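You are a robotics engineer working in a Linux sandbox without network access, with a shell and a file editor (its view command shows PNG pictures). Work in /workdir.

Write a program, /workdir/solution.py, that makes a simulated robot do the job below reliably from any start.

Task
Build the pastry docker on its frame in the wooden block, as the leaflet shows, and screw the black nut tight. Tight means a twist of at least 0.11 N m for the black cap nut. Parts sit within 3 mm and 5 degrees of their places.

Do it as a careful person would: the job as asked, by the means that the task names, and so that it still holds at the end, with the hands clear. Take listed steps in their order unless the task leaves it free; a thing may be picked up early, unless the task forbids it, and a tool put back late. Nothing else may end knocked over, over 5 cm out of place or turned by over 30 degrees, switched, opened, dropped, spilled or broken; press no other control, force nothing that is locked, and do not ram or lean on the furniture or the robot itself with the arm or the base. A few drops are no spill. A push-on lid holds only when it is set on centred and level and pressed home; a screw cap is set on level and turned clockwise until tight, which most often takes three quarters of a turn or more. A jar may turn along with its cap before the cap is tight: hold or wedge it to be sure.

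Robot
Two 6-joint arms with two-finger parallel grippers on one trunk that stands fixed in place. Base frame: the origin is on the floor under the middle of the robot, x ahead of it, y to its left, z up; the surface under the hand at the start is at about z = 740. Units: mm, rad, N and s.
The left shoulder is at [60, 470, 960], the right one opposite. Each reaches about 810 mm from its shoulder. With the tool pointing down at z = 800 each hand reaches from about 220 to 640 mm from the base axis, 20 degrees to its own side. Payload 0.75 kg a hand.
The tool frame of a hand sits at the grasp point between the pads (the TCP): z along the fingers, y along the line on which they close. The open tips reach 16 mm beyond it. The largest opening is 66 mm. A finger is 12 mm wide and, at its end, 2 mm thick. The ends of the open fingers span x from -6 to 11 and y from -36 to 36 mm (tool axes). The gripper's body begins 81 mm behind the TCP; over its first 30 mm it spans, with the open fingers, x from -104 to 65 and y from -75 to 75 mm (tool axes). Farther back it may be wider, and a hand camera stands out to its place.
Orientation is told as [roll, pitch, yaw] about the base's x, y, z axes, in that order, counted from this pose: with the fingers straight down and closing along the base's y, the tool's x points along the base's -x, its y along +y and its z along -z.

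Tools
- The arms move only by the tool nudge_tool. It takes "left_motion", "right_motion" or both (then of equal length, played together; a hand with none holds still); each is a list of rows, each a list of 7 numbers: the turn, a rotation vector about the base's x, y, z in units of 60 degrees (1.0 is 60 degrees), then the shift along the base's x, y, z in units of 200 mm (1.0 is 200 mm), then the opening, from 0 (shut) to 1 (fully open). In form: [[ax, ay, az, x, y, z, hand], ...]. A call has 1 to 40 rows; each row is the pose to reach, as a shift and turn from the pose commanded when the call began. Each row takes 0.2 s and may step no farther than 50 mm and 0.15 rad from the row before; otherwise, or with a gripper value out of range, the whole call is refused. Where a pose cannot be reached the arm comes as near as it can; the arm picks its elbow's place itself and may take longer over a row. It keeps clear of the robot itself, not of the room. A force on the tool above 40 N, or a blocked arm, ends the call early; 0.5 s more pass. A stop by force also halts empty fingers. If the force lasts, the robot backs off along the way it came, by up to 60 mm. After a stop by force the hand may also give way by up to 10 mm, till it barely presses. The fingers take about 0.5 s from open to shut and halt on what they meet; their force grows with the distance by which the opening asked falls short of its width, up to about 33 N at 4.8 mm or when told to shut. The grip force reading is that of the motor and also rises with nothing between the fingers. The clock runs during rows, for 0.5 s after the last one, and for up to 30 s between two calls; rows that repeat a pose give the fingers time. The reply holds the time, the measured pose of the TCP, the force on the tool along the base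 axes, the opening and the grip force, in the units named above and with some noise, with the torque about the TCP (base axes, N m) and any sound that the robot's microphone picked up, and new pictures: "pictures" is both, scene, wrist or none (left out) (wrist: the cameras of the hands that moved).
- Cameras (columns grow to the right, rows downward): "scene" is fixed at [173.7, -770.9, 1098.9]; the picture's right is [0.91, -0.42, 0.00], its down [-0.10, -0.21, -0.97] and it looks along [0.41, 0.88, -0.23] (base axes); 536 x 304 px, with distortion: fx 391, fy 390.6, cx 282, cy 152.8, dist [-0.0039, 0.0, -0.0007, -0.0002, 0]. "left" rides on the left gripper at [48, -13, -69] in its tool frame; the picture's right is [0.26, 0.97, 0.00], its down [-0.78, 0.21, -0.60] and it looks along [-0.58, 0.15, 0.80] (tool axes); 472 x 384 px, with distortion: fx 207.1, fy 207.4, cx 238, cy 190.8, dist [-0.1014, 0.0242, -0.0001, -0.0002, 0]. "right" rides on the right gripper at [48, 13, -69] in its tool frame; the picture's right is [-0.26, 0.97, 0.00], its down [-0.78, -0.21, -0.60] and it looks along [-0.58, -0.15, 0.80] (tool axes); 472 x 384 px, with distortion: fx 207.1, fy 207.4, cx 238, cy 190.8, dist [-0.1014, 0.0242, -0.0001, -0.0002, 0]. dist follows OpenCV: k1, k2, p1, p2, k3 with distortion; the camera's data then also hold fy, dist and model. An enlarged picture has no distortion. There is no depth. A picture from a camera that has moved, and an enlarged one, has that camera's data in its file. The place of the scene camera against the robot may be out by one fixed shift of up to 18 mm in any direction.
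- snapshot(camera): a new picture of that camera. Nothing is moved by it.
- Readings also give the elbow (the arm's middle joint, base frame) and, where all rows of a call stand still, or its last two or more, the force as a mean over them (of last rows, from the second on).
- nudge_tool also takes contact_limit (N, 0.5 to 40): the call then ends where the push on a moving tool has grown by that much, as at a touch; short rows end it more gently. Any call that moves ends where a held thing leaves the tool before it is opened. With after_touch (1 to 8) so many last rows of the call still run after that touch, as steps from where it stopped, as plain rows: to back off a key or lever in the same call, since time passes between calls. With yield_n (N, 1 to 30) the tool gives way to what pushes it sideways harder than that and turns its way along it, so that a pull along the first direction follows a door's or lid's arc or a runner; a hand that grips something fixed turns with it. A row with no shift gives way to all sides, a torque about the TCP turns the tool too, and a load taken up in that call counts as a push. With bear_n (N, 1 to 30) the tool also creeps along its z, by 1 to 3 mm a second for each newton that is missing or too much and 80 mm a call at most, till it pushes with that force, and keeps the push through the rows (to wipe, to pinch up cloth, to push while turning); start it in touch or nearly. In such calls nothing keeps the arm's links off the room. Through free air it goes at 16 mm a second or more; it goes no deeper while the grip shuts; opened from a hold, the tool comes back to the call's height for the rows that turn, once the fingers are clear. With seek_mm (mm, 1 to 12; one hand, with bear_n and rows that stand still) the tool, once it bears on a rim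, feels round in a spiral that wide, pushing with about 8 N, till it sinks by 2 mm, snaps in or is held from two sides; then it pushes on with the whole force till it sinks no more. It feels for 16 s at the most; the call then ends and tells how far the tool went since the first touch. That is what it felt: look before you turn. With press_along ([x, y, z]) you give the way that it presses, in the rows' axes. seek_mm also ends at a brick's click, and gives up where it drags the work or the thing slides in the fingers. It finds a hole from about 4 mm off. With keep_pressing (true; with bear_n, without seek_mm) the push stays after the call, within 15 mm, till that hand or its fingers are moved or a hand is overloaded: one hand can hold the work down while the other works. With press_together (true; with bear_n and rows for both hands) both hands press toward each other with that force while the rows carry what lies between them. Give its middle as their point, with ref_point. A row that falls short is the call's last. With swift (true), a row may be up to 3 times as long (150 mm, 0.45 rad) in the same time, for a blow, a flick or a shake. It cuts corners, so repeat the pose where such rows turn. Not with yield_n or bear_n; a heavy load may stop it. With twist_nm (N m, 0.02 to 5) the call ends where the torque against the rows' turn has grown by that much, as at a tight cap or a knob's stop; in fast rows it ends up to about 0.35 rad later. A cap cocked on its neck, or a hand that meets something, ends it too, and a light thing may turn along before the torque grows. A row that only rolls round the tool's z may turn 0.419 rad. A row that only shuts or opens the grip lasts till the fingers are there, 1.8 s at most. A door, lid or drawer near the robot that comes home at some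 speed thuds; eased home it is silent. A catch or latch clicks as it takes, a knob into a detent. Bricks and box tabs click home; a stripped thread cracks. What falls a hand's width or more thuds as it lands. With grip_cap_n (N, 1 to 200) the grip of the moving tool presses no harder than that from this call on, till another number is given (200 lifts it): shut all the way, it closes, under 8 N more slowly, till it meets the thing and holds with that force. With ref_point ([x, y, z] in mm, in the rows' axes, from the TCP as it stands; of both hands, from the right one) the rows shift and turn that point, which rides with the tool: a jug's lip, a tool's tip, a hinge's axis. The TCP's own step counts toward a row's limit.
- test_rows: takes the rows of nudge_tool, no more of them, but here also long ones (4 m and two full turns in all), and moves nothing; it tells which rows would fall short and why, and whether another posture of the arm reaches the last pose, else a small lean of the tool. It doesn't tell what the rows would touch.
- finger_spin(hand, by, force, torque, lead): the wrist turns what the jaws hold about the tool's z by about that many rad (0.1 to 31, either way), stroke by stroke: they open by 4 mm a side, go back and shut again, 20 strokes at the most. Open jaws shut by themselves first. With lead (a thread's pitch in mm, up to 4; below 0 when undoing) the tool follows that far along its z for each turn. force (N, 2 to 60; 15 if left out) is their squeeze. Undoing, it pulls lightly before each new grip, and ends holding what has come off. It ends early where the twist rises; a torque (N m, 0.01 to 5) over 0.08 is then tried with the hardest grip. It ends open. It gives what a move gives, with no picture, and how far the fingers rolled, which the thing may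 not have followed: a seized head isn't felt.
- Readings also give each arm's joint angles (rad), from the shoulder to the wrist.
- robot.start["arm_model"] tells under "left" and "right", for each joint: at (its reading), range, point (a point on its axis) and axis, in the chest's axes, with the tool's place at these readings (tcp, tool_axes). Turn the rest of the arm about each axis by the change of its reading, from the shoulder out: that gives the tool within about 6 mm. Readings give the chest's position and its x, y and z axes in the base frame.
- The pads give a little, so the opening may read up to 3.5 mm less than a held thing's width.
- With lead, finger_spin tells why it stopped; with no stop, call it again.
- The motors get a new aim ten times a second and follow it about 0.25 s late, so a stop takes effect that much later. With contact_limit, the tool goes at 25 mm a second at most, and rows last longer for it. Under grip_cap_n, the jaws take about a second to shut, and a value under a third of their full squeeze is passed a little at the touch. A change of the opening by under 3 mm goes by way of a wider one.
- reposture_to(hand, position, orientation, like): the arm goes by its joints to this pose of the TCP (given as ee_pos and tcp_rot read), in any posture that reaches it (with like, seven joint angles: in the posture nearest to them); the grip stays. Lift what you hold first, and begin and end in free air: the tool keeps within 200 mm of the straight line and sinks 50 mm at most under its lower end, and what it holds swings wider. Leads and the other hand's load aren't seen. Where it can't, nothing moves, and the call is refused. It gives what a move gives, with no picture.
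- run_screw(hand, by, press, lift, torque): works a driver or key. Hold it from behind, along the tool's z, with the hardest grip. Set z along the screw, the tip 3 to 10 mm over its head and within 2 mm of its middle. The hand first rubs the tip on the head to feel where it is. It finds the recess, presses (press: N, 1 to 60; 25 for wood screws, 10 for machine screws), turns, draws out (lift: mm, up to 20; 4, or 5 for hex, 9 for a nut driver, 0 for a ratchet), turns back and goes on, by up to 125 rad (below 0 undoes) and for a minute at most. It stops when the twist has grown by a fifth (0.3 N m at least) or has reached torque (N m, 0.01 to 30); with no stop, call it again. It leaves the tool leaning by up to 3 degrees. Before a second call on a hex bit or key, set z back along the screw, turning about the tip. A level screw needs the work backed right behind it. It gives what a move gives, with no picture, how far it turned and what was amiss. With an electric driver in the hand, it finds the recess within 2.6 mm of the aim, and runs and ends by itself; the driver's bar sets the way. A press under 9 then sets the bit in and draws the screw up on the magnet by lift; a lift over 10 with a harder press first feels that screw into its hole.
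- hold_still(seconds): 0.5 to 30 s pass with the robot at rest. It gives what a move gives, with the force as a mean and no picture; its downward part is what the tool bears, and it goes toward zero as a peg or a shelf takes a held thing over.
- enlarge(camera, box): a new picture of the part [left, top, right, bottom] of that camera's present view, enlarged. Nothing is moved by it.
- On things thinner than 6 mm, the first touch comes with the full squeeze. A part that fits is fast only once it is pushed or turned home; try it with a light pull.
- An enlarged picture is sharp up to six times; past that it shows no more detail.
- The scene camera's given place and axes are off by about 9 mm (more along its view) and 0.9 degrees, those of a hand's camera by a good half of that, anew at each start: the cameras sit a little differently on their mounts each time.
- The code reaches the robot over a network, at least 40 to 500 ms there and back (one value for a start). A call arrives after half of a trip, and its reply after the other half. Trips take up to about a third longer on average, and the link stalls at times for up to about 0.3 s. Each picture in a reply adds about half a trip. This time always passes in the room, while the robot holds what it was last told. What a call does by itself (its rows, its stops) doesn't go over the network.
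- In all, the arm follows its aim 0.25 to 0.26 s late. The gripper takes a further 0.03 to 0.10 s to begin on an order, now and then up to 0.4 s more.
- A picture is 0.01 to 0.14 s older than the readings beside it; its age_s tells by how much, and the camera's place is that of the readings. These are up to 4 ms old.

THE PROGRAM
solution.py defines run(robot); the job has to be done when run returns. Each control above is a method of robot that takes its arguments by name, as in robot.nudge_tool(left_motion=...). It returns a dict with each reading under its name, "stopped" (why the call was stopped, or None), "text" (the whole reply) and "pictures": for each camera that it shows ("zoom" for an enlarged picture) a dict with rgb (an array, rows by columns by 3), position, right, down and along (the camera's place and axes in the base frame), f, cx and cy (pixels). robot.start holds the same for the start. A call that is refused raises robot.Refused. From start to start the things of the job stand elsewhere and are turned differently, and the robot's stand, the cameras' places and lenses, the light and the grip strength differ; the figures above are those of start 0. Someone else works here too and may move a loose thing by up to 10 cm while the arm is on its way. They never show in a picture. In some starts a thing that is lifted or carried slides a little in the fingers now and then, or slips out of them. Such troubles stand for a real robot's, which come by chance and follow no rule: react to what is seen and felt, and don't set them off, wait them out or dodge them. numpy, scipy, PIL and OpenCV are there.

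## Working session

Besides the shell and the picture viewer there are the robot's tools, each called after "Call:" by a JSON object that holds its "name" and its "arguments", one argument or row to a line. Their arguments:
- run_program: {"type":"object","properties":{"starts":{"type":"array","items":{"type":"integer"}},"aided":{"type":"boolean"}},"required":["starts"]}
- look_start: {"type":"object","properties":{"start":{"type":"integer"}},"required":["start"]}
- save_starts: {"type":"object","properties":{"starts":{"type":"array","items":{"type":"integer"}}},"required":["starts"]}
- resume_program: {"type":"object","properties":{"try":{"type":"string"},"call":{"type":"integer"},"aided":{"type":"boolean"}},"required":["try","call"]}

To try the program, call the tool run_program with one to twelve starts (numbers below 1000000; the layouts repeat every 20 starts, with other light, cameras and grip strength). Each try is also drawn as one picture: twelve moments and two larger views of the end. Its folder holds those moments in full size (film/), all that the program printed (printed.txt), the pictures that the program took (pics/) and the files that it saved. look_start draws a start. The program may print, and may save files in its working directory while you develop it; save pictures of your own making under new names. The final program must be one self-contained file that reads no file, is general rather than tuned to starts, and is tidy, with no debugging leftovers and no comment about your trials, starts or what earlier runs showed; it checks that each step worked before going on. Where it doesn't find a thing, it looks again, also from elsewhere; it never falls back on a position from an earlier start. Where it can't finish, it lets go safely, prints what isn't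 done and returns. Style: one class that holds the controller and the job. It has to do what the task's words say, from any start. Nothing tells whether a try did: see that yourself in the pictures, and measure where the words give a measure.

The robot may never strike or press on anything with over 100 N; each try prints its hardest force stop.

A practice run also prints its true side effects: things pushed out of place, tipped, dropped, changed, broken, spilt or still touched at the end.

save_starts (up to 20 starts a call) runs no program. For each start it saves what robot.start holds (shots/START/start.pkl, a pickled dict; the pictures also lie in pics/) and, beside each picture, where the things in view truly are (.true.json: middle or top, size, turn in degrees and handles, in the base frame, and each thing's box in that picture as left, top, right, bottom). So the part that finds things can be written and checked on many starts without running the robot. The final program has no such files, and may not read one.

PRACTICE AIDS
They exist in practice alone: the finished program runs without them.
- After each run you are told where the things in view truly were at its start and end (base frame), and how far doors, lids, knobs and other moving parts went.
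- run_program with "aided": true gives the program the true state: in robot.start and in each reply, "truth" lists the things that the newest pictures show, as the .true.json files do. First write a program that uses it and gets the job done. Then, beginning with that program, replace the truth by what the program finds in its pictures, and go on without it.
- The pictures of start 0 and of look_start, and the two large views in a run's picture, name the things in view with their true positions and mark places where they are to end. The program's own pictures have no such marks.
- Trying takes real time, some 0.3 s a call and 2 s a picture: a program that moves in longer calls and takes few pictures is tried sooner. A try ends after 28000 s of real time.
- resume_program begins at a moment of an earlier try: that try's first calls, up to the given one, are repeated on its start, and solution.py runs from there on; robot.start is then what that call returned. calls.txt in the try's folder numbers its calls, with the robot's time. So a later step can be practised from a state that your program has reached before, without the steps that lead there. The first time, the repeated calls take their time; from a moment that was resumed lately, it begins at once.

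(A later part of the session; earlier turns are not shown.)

Call:
{"name": "run_program", "arguments": {
  "starts": [76,77,78,79,80,81,82,83,84,85,90,91]
}}

```text
start 76: the program ran to its end; ended at 819 s after 432 calls; force stops 0; side effects: none; picture: runs/035_start76/film.png
truly, at the start (base frame, mm): spiked wheel middle [508.0, 210.0, 754.0], turned -90.0 degrees; red spacer middle [635.0, -203.0, 754.0], turned -94.0 degrees; spiked wheel middle [520.0, -205.0, 754.0], turned -82.0 degrees; red spacer middle [621.0, 205.0, 754.0], turned -90.0 degrees; spiked wheel middle [616.0, 292.0, 754.0], turned -70.0 degrees; red spacer middle [509.0, -292.0, 754.0], turned -94.0 degrees; spiked wheel middle [619.0, -292.0, 754.0], turned -87.0 degrees; black cap nut middle [511.0, 298.0, 757.0], turned -90.0 degrees; docker frame middle [536.0, -13.0, 817.0], turned -90.0 degrees; wooden assembly block middle [536.0, 0.0, 783.0], turned -90.0 degrees; yellow cutting board middle [566.0, 250.0, 744.0], turned -90.0 degrees
truly, at the end (base frame, mm): spiked wheel middle [537.0, 64.0, 789.0], turned -121.0 degrees; red spacer middle [538.0, 63.0, 839.0], turned -65.0 degrees; spiked wheel middle [537.0, 63.0, 829.0], turned -61.0 degrees; red spacer middle [537.0, 63.0, 799.0], turned -127.0 degrees; spiked wheel middle [537.0, 63.0, 809.0], turned -121.0 degrees; red spacer middle [537.0, 63.0, 819.0], turned -61.0 degrees; spiked wheel middle [538.0, 63.0, 849.0], turned -31.0 degrees; black cap nut middle [538.0, 63.0, 864.0], turned -96.0 degrees; yellow cutting board middle [566.0, 250.0, 744.0], turned -90.0 degrees; yellow cutting board middle [572.0, -248.0, 744.0], turned -94.0 degrees; docker frame middle [536.0, -15.0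, 817.0], turned -91.0 degrees; wooden assembly block middle [536.0, -2.0, 783.0], turned -91.0 degrees
The nut bears a twist of 0.23 N m.
The docker is built and its nut is tight.

start 77: the program ran to its end; ended at 1202 s after 574 calls; force stops 0; side effects: none; picture: runs/035_start77/film.png
truly, at the start (base frame, mm): spiked wheel middle [508.0, 210.0, 754.0], turned -90.0 degrees; red spacer middle [629.0, -202.0, 754.0], turned -88.0 degrees; spiked wheel middle [515.0, -216.0, 754.0], turned -76.0 degrees; red spacer middle [621.0, 205.0, 754.0], turned -90.0 degrees; spiked wheel middle [616.0, 292.0, 754.0], turned -70.0 degrees; red spacer middle [513.0, -304.0, 754.0], turned -88.0 degrees; spiked wheel middle [622.0, -293.0, 754.0], turned -81.0 degrees; black cap nut middle [511.0, 298.0, 757.0], turned -90.0 degrees; docker frame middle [536.0, -13.0, 817.0], turned -90.0 degrees; yellow cutting board middle [571.0, -254.0, 744.0], turned -88.0 degrees; wooden assembly block middle [536.0, 0.0, 783.0], turned -90.0 degrees
truly, at the end (base frame, mm): spiked wheel middle [524.0, 66.0, 789.0], turned -116.0 degrees; spiked wheel middle [525.0, 66.0, 829.0], turned -57.0 degrees; red spacer middle [525.0, 66.0, 799.0], turned -135.0 degrees; spiked wheel middle [526.0, 66.0, 849.0], turned -27.0 degrees; black cap nut middle [526.0, 66.0, 864.0], turned -96.0 degrees; yellow cutting board middle [565.0, 248.0, 744.0], turned -91.0 degrees; yellow cutting board middle [571.0, -254.0, 744.0], turned -88.0 degrees; docker frame middle [531.0, -12.0, 817.0], turned -86.0 degrees; wooden assembly block middle [529.0, 1.0, 783.0], turned -85.0 degrees
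The nut bears a twist of 0.20 N m.
The docker is built and its nut is tight.

start 78: the program ran to its end; ended at 853 s after 425 calls; force stops 0; side effects: none; picture: runs/035_start78/film.png
truly, at the start (base frame, mm): spiked wheel middle [508.0, 210.0, 754.0], turned -94.0 degrees; red spacer middle [625.0, -179.0, 754.0], turned -86.0 degrees; spiked wheel middle [511.0, -196.0, 754.0], turned -74.0 degrees; red spacer middle [620.0, 197.0, 754.0], turned -94.0 degrees; spiked wheel middle [621.0, 284.0, 754.0], turned -74.0 degrees; red spacer middle [511.0, -285.0, 754.0], turned -86.0 degrees; spiked wheel middle [621.0, -270.0, 754.0], turned -79.0 degrees; black cap nut middle [516.0, 297.0, 757.0], turned -94.0 degrees; docker frame middle [536.0, -13.0, 817.0], turned -90.0 degrees; wooden assembly block middle [536.0, 0.0, 783.0], turned -90.0 degrees; yellow cutting board middle [568.0, 246.0, 744.0], turned -94.0 degrees
truly, at the end (base frame, mm): spiked wheel middle [536.0, 65.0, 789.0], turned -121.0 degrees; spiked wheel middle [537.0, 65.0, 829.0], turned -92.0 degrees; red spacer middle [536.0, 65.0, 799.0], turned -134.0 degrees; spiked wheel middle [537.0, 64.0, 809.0], turned -122.0 degrees; red spacer middle [537.0, 65.0, 819.0], turned -59.0 degrees; spiked wheel middle [538.0, 65.0, 849.0], turned -31.0 degrees; black cap nut middle [538.0, 65.0, 864.0], turned -100.0 degrees; yellow cutting board middle [567.0, 242.0, 744.0], turned -95.0 degrees; yellow cutting board middle [567.0, -233.0, 744.0], turned -86.0 degrees; docker frame middle [536.0, -14.0, 817.0], turned -91.0 degrees
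The nut bears a twist of 0.28 N m.
The docker is built and its nut is tight.

start 79: the program ran to its end; ended at 783 s after 428 calls; force stops 0; side effects: none; picture: runs/035_start79/film.png
truly, at the start (base frame, mm): spiked wheel middle [508.0, 202.0, 754.0], turned -91.0 degrees; red spacer middle [626.0, -200.0, 754.0], turned -90.0 degrees; spiked wheel middle [511.0, -210.0, 754.0], turned -78.0 degrees; red spacer middle [621.0, 196.0, 754.0], turned -91.0 degrees; spiked wheel middle [617.0, 283.0, 754.0], turned -71.0 degrees; red spacer middle [506.0, -298.0, 754.0], turned -90.0 degrees; spiked wheel middle [616.0, -290.0, 754.0], turned -83.0 degrees; black cap nut middle [512.0, 290.0, 757.0], turned -91.0 degrees; docker frame middle [536.0, -13.0, 817.0], turned -90.0 degrees; wooden assembly block middle [536.0, 0.0, 783.0], turned -90.0 degrees; yellow cutting board middle [567.0, 241.0, 744.0], turned -91.0 degrees; yellow cutting board middle [566.0, -250.0, 744.0], turned -90.0 degrees
truly, at the end (base frame, mm): spiked wheel middle [536.0, 65.0, 829.0], turned -91.0 degrees; spiked wheel middle [536.0, 65.0, 809.0], turned -121.0 degrees; spiked wheel middle [536.0, 65.0, 849.0], turned -31.0 degrees; black cap nut middle [536.0, 65.0, 864.0], turned -97.0 degrees; yellow cutting board middle [566.0, -250.0, 744.0], turned -90.0 degrees; yellow cutting board middle [567.0, 241.0, 744.0], turned -91.0 degrees; docker frame middle [534.0, -13.0, 817.0], turned -91.0 degrees; wooden assembly block middle [534.0, 0.0, 783.0], turned -91.0 degrees
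The nut bears a twist of 0.22 N m.
The docker is built and its nut is tight.

start 80: the program ran to its end; ended at 855 s after 470 calls; force stops 0; side effects: none; picture: runs/035_start80/film.png
truly, at the start (base frame, mm): spiked wheel middle [507.0, 216.0, 754.0], turned -91.0 degrees; red spacer middle [632.0, -216.0, 754.0], turned -93.0 degrees; spiked wheel middle [517.0, -220.0, 754.0], turned -81.0 degrees; red spacer middle [620.0, 209.0, 754.0], turned -91.0 degrees; spiked wheel middle [617.0, 296.0, 754.0], turned -71.0 degrees; red spacer middle [507.0, -308.0, 754.0], turned -93.0 degrees; spiked wheel middle [618.0, -305.0, 754.0], turned -86.0 degrees; black cap nut middle [512.0, 304.0, 757.0], turned -91.0 degrees; docker frame middle [536.0, -13.0, 817.0], turned -90.0 degrees; wooden assembly block middle [536.0, 0.0, 783.0], turned -90.0 degrees; yellow cutting board middle [566.0, 255.0, 744.0], turned -91.0 degrees
truly, at the end (base frame, mm): spiked wheel middle [537.0, 65.0, 789.0], turned -124.0 degrees; spiked wheel middle [538.0, 65.0, 829.0], turned -124.0 degrees; spiked wheel middle [537.0, 65.0, 809.0], turned -123.0 degrees; red spacer middle [537.0, 65.0, 819.0], turned -61.0 degrees; spiked wheel middle [538.0, 65.0, 849.0], turned -34.0 degrees; black cap nut middle [538.0, 65.0, 864.0], turned -100.0 degrees; yellow cutting board middle [566.0, 255.0, 744.0], turned -91.0 degrees; yellow cutting board middle [570.0, -263.0, 744.0], turned -93.0 degrees; docker frame middle [534.0, -13.0, 817.0], turned -93.0 degrees
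The nut bears a twist of 0.27 N m.
The docker is built and its nut is tight.

start 81: the program ran to its end; ended at 821 s after 441 calls; force stops 0; side effects: none; picture: runs/035_start81/film.png
truly, at the start (base frame, mm): spiked wheel middle [508.0, 210.0, 754.0], turned -90.0 degrees; red spacer middle [644.0, -209.0, 754.0], turned -101.0 degrees; spiked wheel middle [529.0, -197.0, 754.0], turned -89.0 degrees; red spacer middle [621.0, 205.0, 754.0], turned -90.0 degrees; spiked wheel middle [616.0, 292.0, 754.0], turned -70.0 degrees; red spacer middle [508.0, -283.0, 754.0], turned -101.0 degrees; spiked wheel middle [617.0, -296.0, 754.0], turned -94.0 degrees; black cap nut middle [511.0, 298.0, 757.0], turned -90.0 degrees; docker frame middle [536.0, -13.0, 817.0], turned -90.0 degrees; wooden assembly block middle [536.0, 0.0, 783.0], turned -90.0 degrees; yellow cutting board middle [566.0, 250.0, 744.0], turned -90.0 degrees; yellow cutting board middle [576.0, -247.0, 744.0], turned -101.0 degrees
truly, at the end (base frame, mm): spiked wheel middle [538.0, 65.0, 789.0], turned -123.0 degrees; red spacer middle [539.0, 65.0, 839.0], turned -73.0 degrees; spiked wheel middle [538.0, 65.0, 829.0], turned -122.0 degrees; red spacer middle [538.0, 65.0, 799.0], turned -128.0 degrees; spiked wheel middle [538.0, 66.0, 809.0], turned -122.0 degrees; red spacer middle [538.0, 65.0, 819.0], turned -62.0 degrees; spiked wheel middle [539.0, 65.0, 849.0], turned -62.0 degrees; black cap nut middle [539.0, 65.0, 864.0], turned -98.0 degrees; yellow cutting board middle [565.0, 248.0, 744.0], turned -90.0 degrees; yellow cutting board middle [576.0, -247.0, 744.0], turned -101.0 degrees; docker frame middle [533.0, -13.0, 817.0], turned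 -94.0 degrees
The nut bears a twist of 0.23 N m.
The docker is built and its nut is tight.

start 82: the program ran to its end; ended at 830 s after 427 calls; force stops 0; side effects: none; picture: runs/035_start82/film.png
truly, at the start (base frame, mm): spiked wheel middle [513.0, 200.0, 754.0], turned -91.0 degrees; red spacer middle [626.0, -200.0, 754.0], turned -90.0 degrees; spiked wheel middle [511.0, -210.0, 754.0], turned -78.0 degrees; red spacer middle [626.0, 192.0, 754.0], turned -91.0 degrees; spiked wheel middle [623.0, 280.0, 754.0], turned -71.0 degrees; red spacer middle [506.0, -298.0, 754.0], turned -90.0 degrees; spiked wheel middle [616.0, -290.0, 754.0], turned -83.0 degrees; black cap nut middle [518.0, 288.0, 757.0], turned -91.0 degrees; docker frame middle [536.0, -13.0, 817.0], turned -90.0 degrees
truly, at the end (base frame, mm): spiked wheel middle [536.0, 63.0, 789.0], turned -126.0 degrees; spiked wheel middle [536.0, 63.0, 829.0], turned -96.0 degrees; spiked wheel middle [537.0, 63.0, 849.0], turned -34.0 degrees; black cap nut middle [536.0, 63.0, 864.0], turned -100.0 degrees; yellow cutting board middle [566.0, -250.0, 744.0], turned -90.0 degrees; yellow cutting board middle [572.0, 238.0, 744.0], turned -91.0 degrees; docker frame middle [532.0, -16.0, 817.0], turned -93.0 degrees; wooden assembly block middle [532.0, -3.0, 783.0], turned -93.0 degrees
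The nut bears a twist of 0.30 N m.
The docker is built and its nut is tight.

start 83: the program ran to its end; ended at 906 s after 488 calls; force stops 0; side effects: none; picture: runs/035_start83/film.png
truly, at the start (base frame, mm): spiked wheel middle [508.0, 210.0, 754.0], turned -90.0 degrees; red spacer middle [648.0, -198.0, 754.0], turned -99.0 degrees; spiked wheel middle [533.0, -190.0, 754.0], turned -87.0 degrees; red spacer middle [621.0, 205.0, 754.0], turned -90.0 degrees; spiked wheel middle [616.0, 292.0, 754.0], turned -70.0 degrees; red spacer middle [515.0, -277.0, 754.0], turned -99.0 degrees; spiked wheel middle [625.0, -286.0, 754.0], turned -92.0 degrees; black cap nut middle [511.0, 298.0, 757.0], turned -90.0 degrees; docker frame middle [536.0, -13.0, 817.0], turned -90.0 degrees; wooden assembly block middle [536.0, 0.0, 783.0], turned -90.0 degrees; yellow cutting board middle [566.0, 250.0, 744.0], turned -90.0 degrees; yellow cutting board middle [581.0, -238.0, 744.0], turned -99.0 degrees
truly, at the end (base frame, mm): spiked wheel middle [536.0, 65.0, 789.0], turned -120.0 degrees; red spacer middle [537.0, 65.0, 839.0], turned -69.0 degrees; spiked wheel middle [537.0, 65.0, 829.0], turned -120.0 degrees; red spacer middle [537.0, 65.0, 799.0], turned -134.0 degrees; spiked wheel middle [536.0, 65.0, 809.0], turned 1.0 degrees; red spacer middle [537.0, 65.0, 819.0], turned -67.0 degrees; spiked wheel middle [538.0, 65.0, 849.0], turned -60.0 degrees; black cap nut middle [538.0, 65.0, 864.0], turned -96.0 degrees; yellow cutting board middle [566.0, 246.0, 744.0], turned -90.0 degrees; yellow cutting board middle [581.0, -238.0, 744.0], turned -99.0 degrees; docker frame middle [536.0, -14.0, 817.0], turned -91.0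 degrees; wooden assembly block middle [536.0, 0.0, 783.0], turned -90.0 degrees
The nut bears a twist of 0.28 N m.
The docker is built and its nut is tight.

start 84: the program ran to its end; ended at 984 s after 502 calls; force stops 0; side effects: none; picture: runs/035_start84/film.png
truly, at the start (base frame, mm): spiked wheel middle [507.0, 217.0, 754.0], turned -94.0 degrees; red spacer middle [627.0, -182.0, 754.0], turned -90.0 degrees; spiked wheel middle [512.0, -192.0, 754.0], turned -78.0 degrees; red spacer middle [619.0, 205.0, 754.0], turned -94.0 degrees; spiked wheel middle [620.0, 292.0, 754.0], turned -74.0 degrees; red spacer middle [507.0, -280.0, 754.0], turned -90.0 degrees; spiked wheel middle [617.0, -272.0, 754.0], turned -83.0 degrees; black cap nut middle [515.0, 305.0, 757.0], turned -94.0 degrees; docker frame middle [536.0, -13.0, 817.0], turned -90.0 degrees; yellow cutting board middle [567.0, -232.0, 744.0], turned -90.0 degrees; wooden assembly block middle [536.0, 0.0, 783.0], turned -90.0 degrees; yellow cutting board middle [567.0, 253.0, 744.0], turned -94.0 degrees
truly, at the end (base frame, mm): spiked wheel middle [512.0, 68.0, 789.0], turned -111.0 degrees; red spacer middle [511.0, 69.0, 839.0], turned -19.0 degrees; spiked wheel middle [511.0, 69.0, 829.0], turned -39.0 degrees; spiked wheel middle [512.0, 69.0, 809.0], turned -107.0 degrees; spiked wheel middle [690.0, 67.0, 745.0], turned -153.0 degrees; yellow cutting board middle [567.0, 254.0, 744.0], turned -94.0 degrees; yellow cutting board middle [568.0, -233.0, 744.0], turned -89.0 degrees; docker frame middle [524.0, -9.0, 817.0], turned -81.0 degrees; wooden assembly block middle [522.0, 5.0, 783.0], turned -81.0 degrees
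Not done: a wheel could not be picked up. Still to fit: wheel, nut.

start 85: the program ran to its end; ended at 977 s after 432 calls; force stops 0; side effects: none; picture: runs/035_start85/film.png
truly, at the start (base frame, mm): spiked wheel middle [511.0, 197.0, 754.0], turned -89.0 degrees; red spacer middle [625.0, -183.0, 754.0], turned -85.0 degrees; spiked wheel middle [511.0, -202.0, 754.0], turned -73.0 degrees; red spacer middle [625.0, 195.0, 754.0], turned -89.0 degrees; spiked wheel middle [617.0, 281.0, 754.0], turned -69.0 degrees; red spacer middle [513.0, -290.0, 754.0], turned -85.0 degrees; spiked wheel middle [622.0, -273.0, 754.0], turned -78.0 degrees; black cap nut middle [512.0, 285.0, 757.0], turned -89.0 degrees; docker frame middle [536.0, -13.0, 817.0], turned -90.0 degrees; wooden assembly block middle [536.0, 0.0, 783.0], turned -90.0 degrees; yellow cutting board middle [568.0, 238.0, 744.0], turned -89.0 degrees; yellow cutting board middle [569.0, -237.0, 744.0], turned -85.0 degrees
truly, at the end (base frame, mm): spiked wheel middle [539.0, 64.0, 829.0], turned -92.0 degrees; spiked wheel middle [539.0, 64.0, 849.0], turned -2.0 degrees; black cap nut middle [539.0, 64.0, 864.0], turned -94.0 degrees; yellow cutting board middle [569.0, -238.0, 744.0], turned -86.0 degrees; yellow cutting board middle [568.0, 238.0, 744.0], turned -89.0 degrees; docker frame middle [537.0, -15.0, 817.0], turned -92.0 degrees; wooden assembly block middle [537.0, -2.0, 783.0], turned -91.0 degrees
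The nut bears a twist of 0.21 N m.
The docker is built and its nut is tight.

start 90: the program ran to its end; ended at 792 s after 431 calls; force stops 0; side effects: none; picture: runs/035_start90/film.png
truly, at the start (base frame, mm): spiked wheel middle [507.0, 209.0, 754.0], turned -97.0 degrees; red spacer middle [632.0, -197.0, 754.0], turned -92.0 degrees; spiked wheel middle [517.0, -202.0, 754.0], turned -80.0 degrees; red spacer middle [618.0, 191.0, 754.0], turned -97.0 degrees; spiked wheel middle [623.0, 278.0, 754.0], turned -77.0 degrees; red spacer middle [508.0, -290.0, 754.0], turned -92.0 degrees; spiked wheel middle [618.0, -286.0, 754.0], turned -85.0 degrees; black cap nut middle [520.0, 296.0, 757.0], turned -97.0 degrees; docker frame middle [536.0, -13.0, 817.0], turned -90.0 degrees; wooden assembly block middle [536.0, 0.0, 783.0], turned -90.0 degrees; yellow cutting board middle [570.0, -244.0, 744.0], turned -92.0 degrees; yellow cutting board middle [569.0, 242.0, 744.0], turned -97.0 degrees
truly, at the end (base frame, mm): spiked wheel middle [537.0, 63.0, 789.0], turned -121.0 degrees; red spacer middle [537.0, 62.0, 839.0], turned -64.0 degrees; spiked wheel middle [537.0, 62.0, 829.0], turned -91.0 degrees; spiked wheel middle [537.0, 62.0, 809.0], turned -121.0 degrees; red spacer middle [537.0, 62.0, 819.0], turned -61.0 degrees; spiked wheel middle [537.0, 62.0, 849.0], turned -31.0 degrees; black cap nut middle [537.0, 62.0, 864.0], turned -104.0 degrees; yellow cutting board middle [568.0, 241.0, 744.0], turned -96.0 degrees; yellow cutting board middle [570.0, -244.0, 744.0], turned -92.0 degrees; docker frame middle [535.0, -16.0, 817.0], turned -92.0 degrees; wooden assembly block middle [536.0, -3.0, 783.0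], turned -92.0 degrees
The nut bears a twist of 0.19 N m.
The docker is built and its nut is tight.

start 91: the program ran to its end; ended at 766 s after 427 calls; force stops 0; side effects: none; picture: runs/035_start91/film.png
truly, at the start (base frame, mm): spiked wheel middle [508.0, 210.0, 754.0], turned -90.0 degrees; red spacer middle [638.0, -201.0, 754.0], turned -96.0 degrees; spiked wheel middle [522.0, -200.0, 754.0], turned -84.0 degrees; red spacer middle [621.0, 205.0, 754.0], turned -90.0 degrees; spiked wheel middle [616.0, 292.0, 754.0], turned -70.0 degrees; red spacer middle [508.0, -287.0, 754.0], turned -96.0 degrees; spiked wheel middle [619.0, -290.0, 754.0], turned -89.0 degrees; black cap nut middle [511.0, 298.0, 757.0], turned -90.0 degrees; docker frame middle [536.0, -13.0, 817.0], turned -90.0 degrees; wooden assembly block middle [536.0, 0.0, 783.0], turned -90.0 degrees; yellow cutting board middle [566.0, 250.0, 744.0], turned -90.0 degrees; yellow cutting board middle [573.0, -245.0, 744.0], turned -96.0 degrees
truly, at the end (base frame, mm): spiked wheel middle [536.0, 64.0, 789.0], turned -124.0 degrees; red spacer middle [536.0, 63.0, 839.0], turned -69.0 degrees; spiked wheel middle [536.0, 63.0, 829.0], turned -124.0 degrees; red spacer middle [536.0, 64.0, 799.0], turned -128.0 degrees; spiked wheel middle [536.0, 63.0, 809.0], turned -124.0 degrees; red spacer middle [536.0, 63.0, 819.0], turned -67.0 degrees; spiked wheel middle [536.0, 63.0, 849.0], turned -63.0 degrees; black cap nut middle [536.0, 64.0, 864.0], turned -99.0 degrees; yellow cutting board middle [566.0, 249.0, 744.0], turned -90.0 degrees; yellow cutting board middle [575.0, -244.0, 744.0], turned -96.0 degrees; docker frame middle [531.0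, -14.0, 817.0], turned -93.0 degrees; wooden assembly block middle [532.0, -1.0, 783.0], turned -93.0 degrees
The nut bears a twist of 0.31 N m.
The docker is built and its nut is tight.
```

```bash
cd /workdir; cmp solution.py final_035.py && echo same; wc -l solution.py; ls runs | tail -15; ls runs/035_start84 runs/035_start84/film; cat runs/035_start84/printed.txt | head -40; for d in runs/035_start*; do echo $d $(grep -c repos $d/calls.txt) $(wc -l < $d/calls.txt); done
```

```text
same
1297 solution.py
034_start17
034_start18
034_start19
035_start76
035_start77
035_start78
035_start79
035_start80
035_start81
035_start82
035_start83
035_start84
035_start85
035_start90
035_start91
runs/035_start84:
calls.txt
film
film.png
pics
printed.txt
solution.py

runs/035_start84/film:
00_0s.png
01_39s.png
02_85s.png
03_110s.png
04_159s.png
05_222s.png
06_314s.png
07_434s.png
08_605s.png
09_715s.png
10_842s.png
11_984s.png
Not done: a wheel could not be picked up. Still to fit: wheel, nut.
runs/035_start76 3 432
runs/035_start77 3 574
runs/035_start78 3 425
runs/035_start79 3 428
runs/035_start80 4 470
runs/035_start81 3 441
runs/035_start82 3 427
runs/035_start83 6 488
runs/035_start84 24 502
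runs/035_start85 4 432
runs/035_start90 3 431
runs/035_start91 3 427
```

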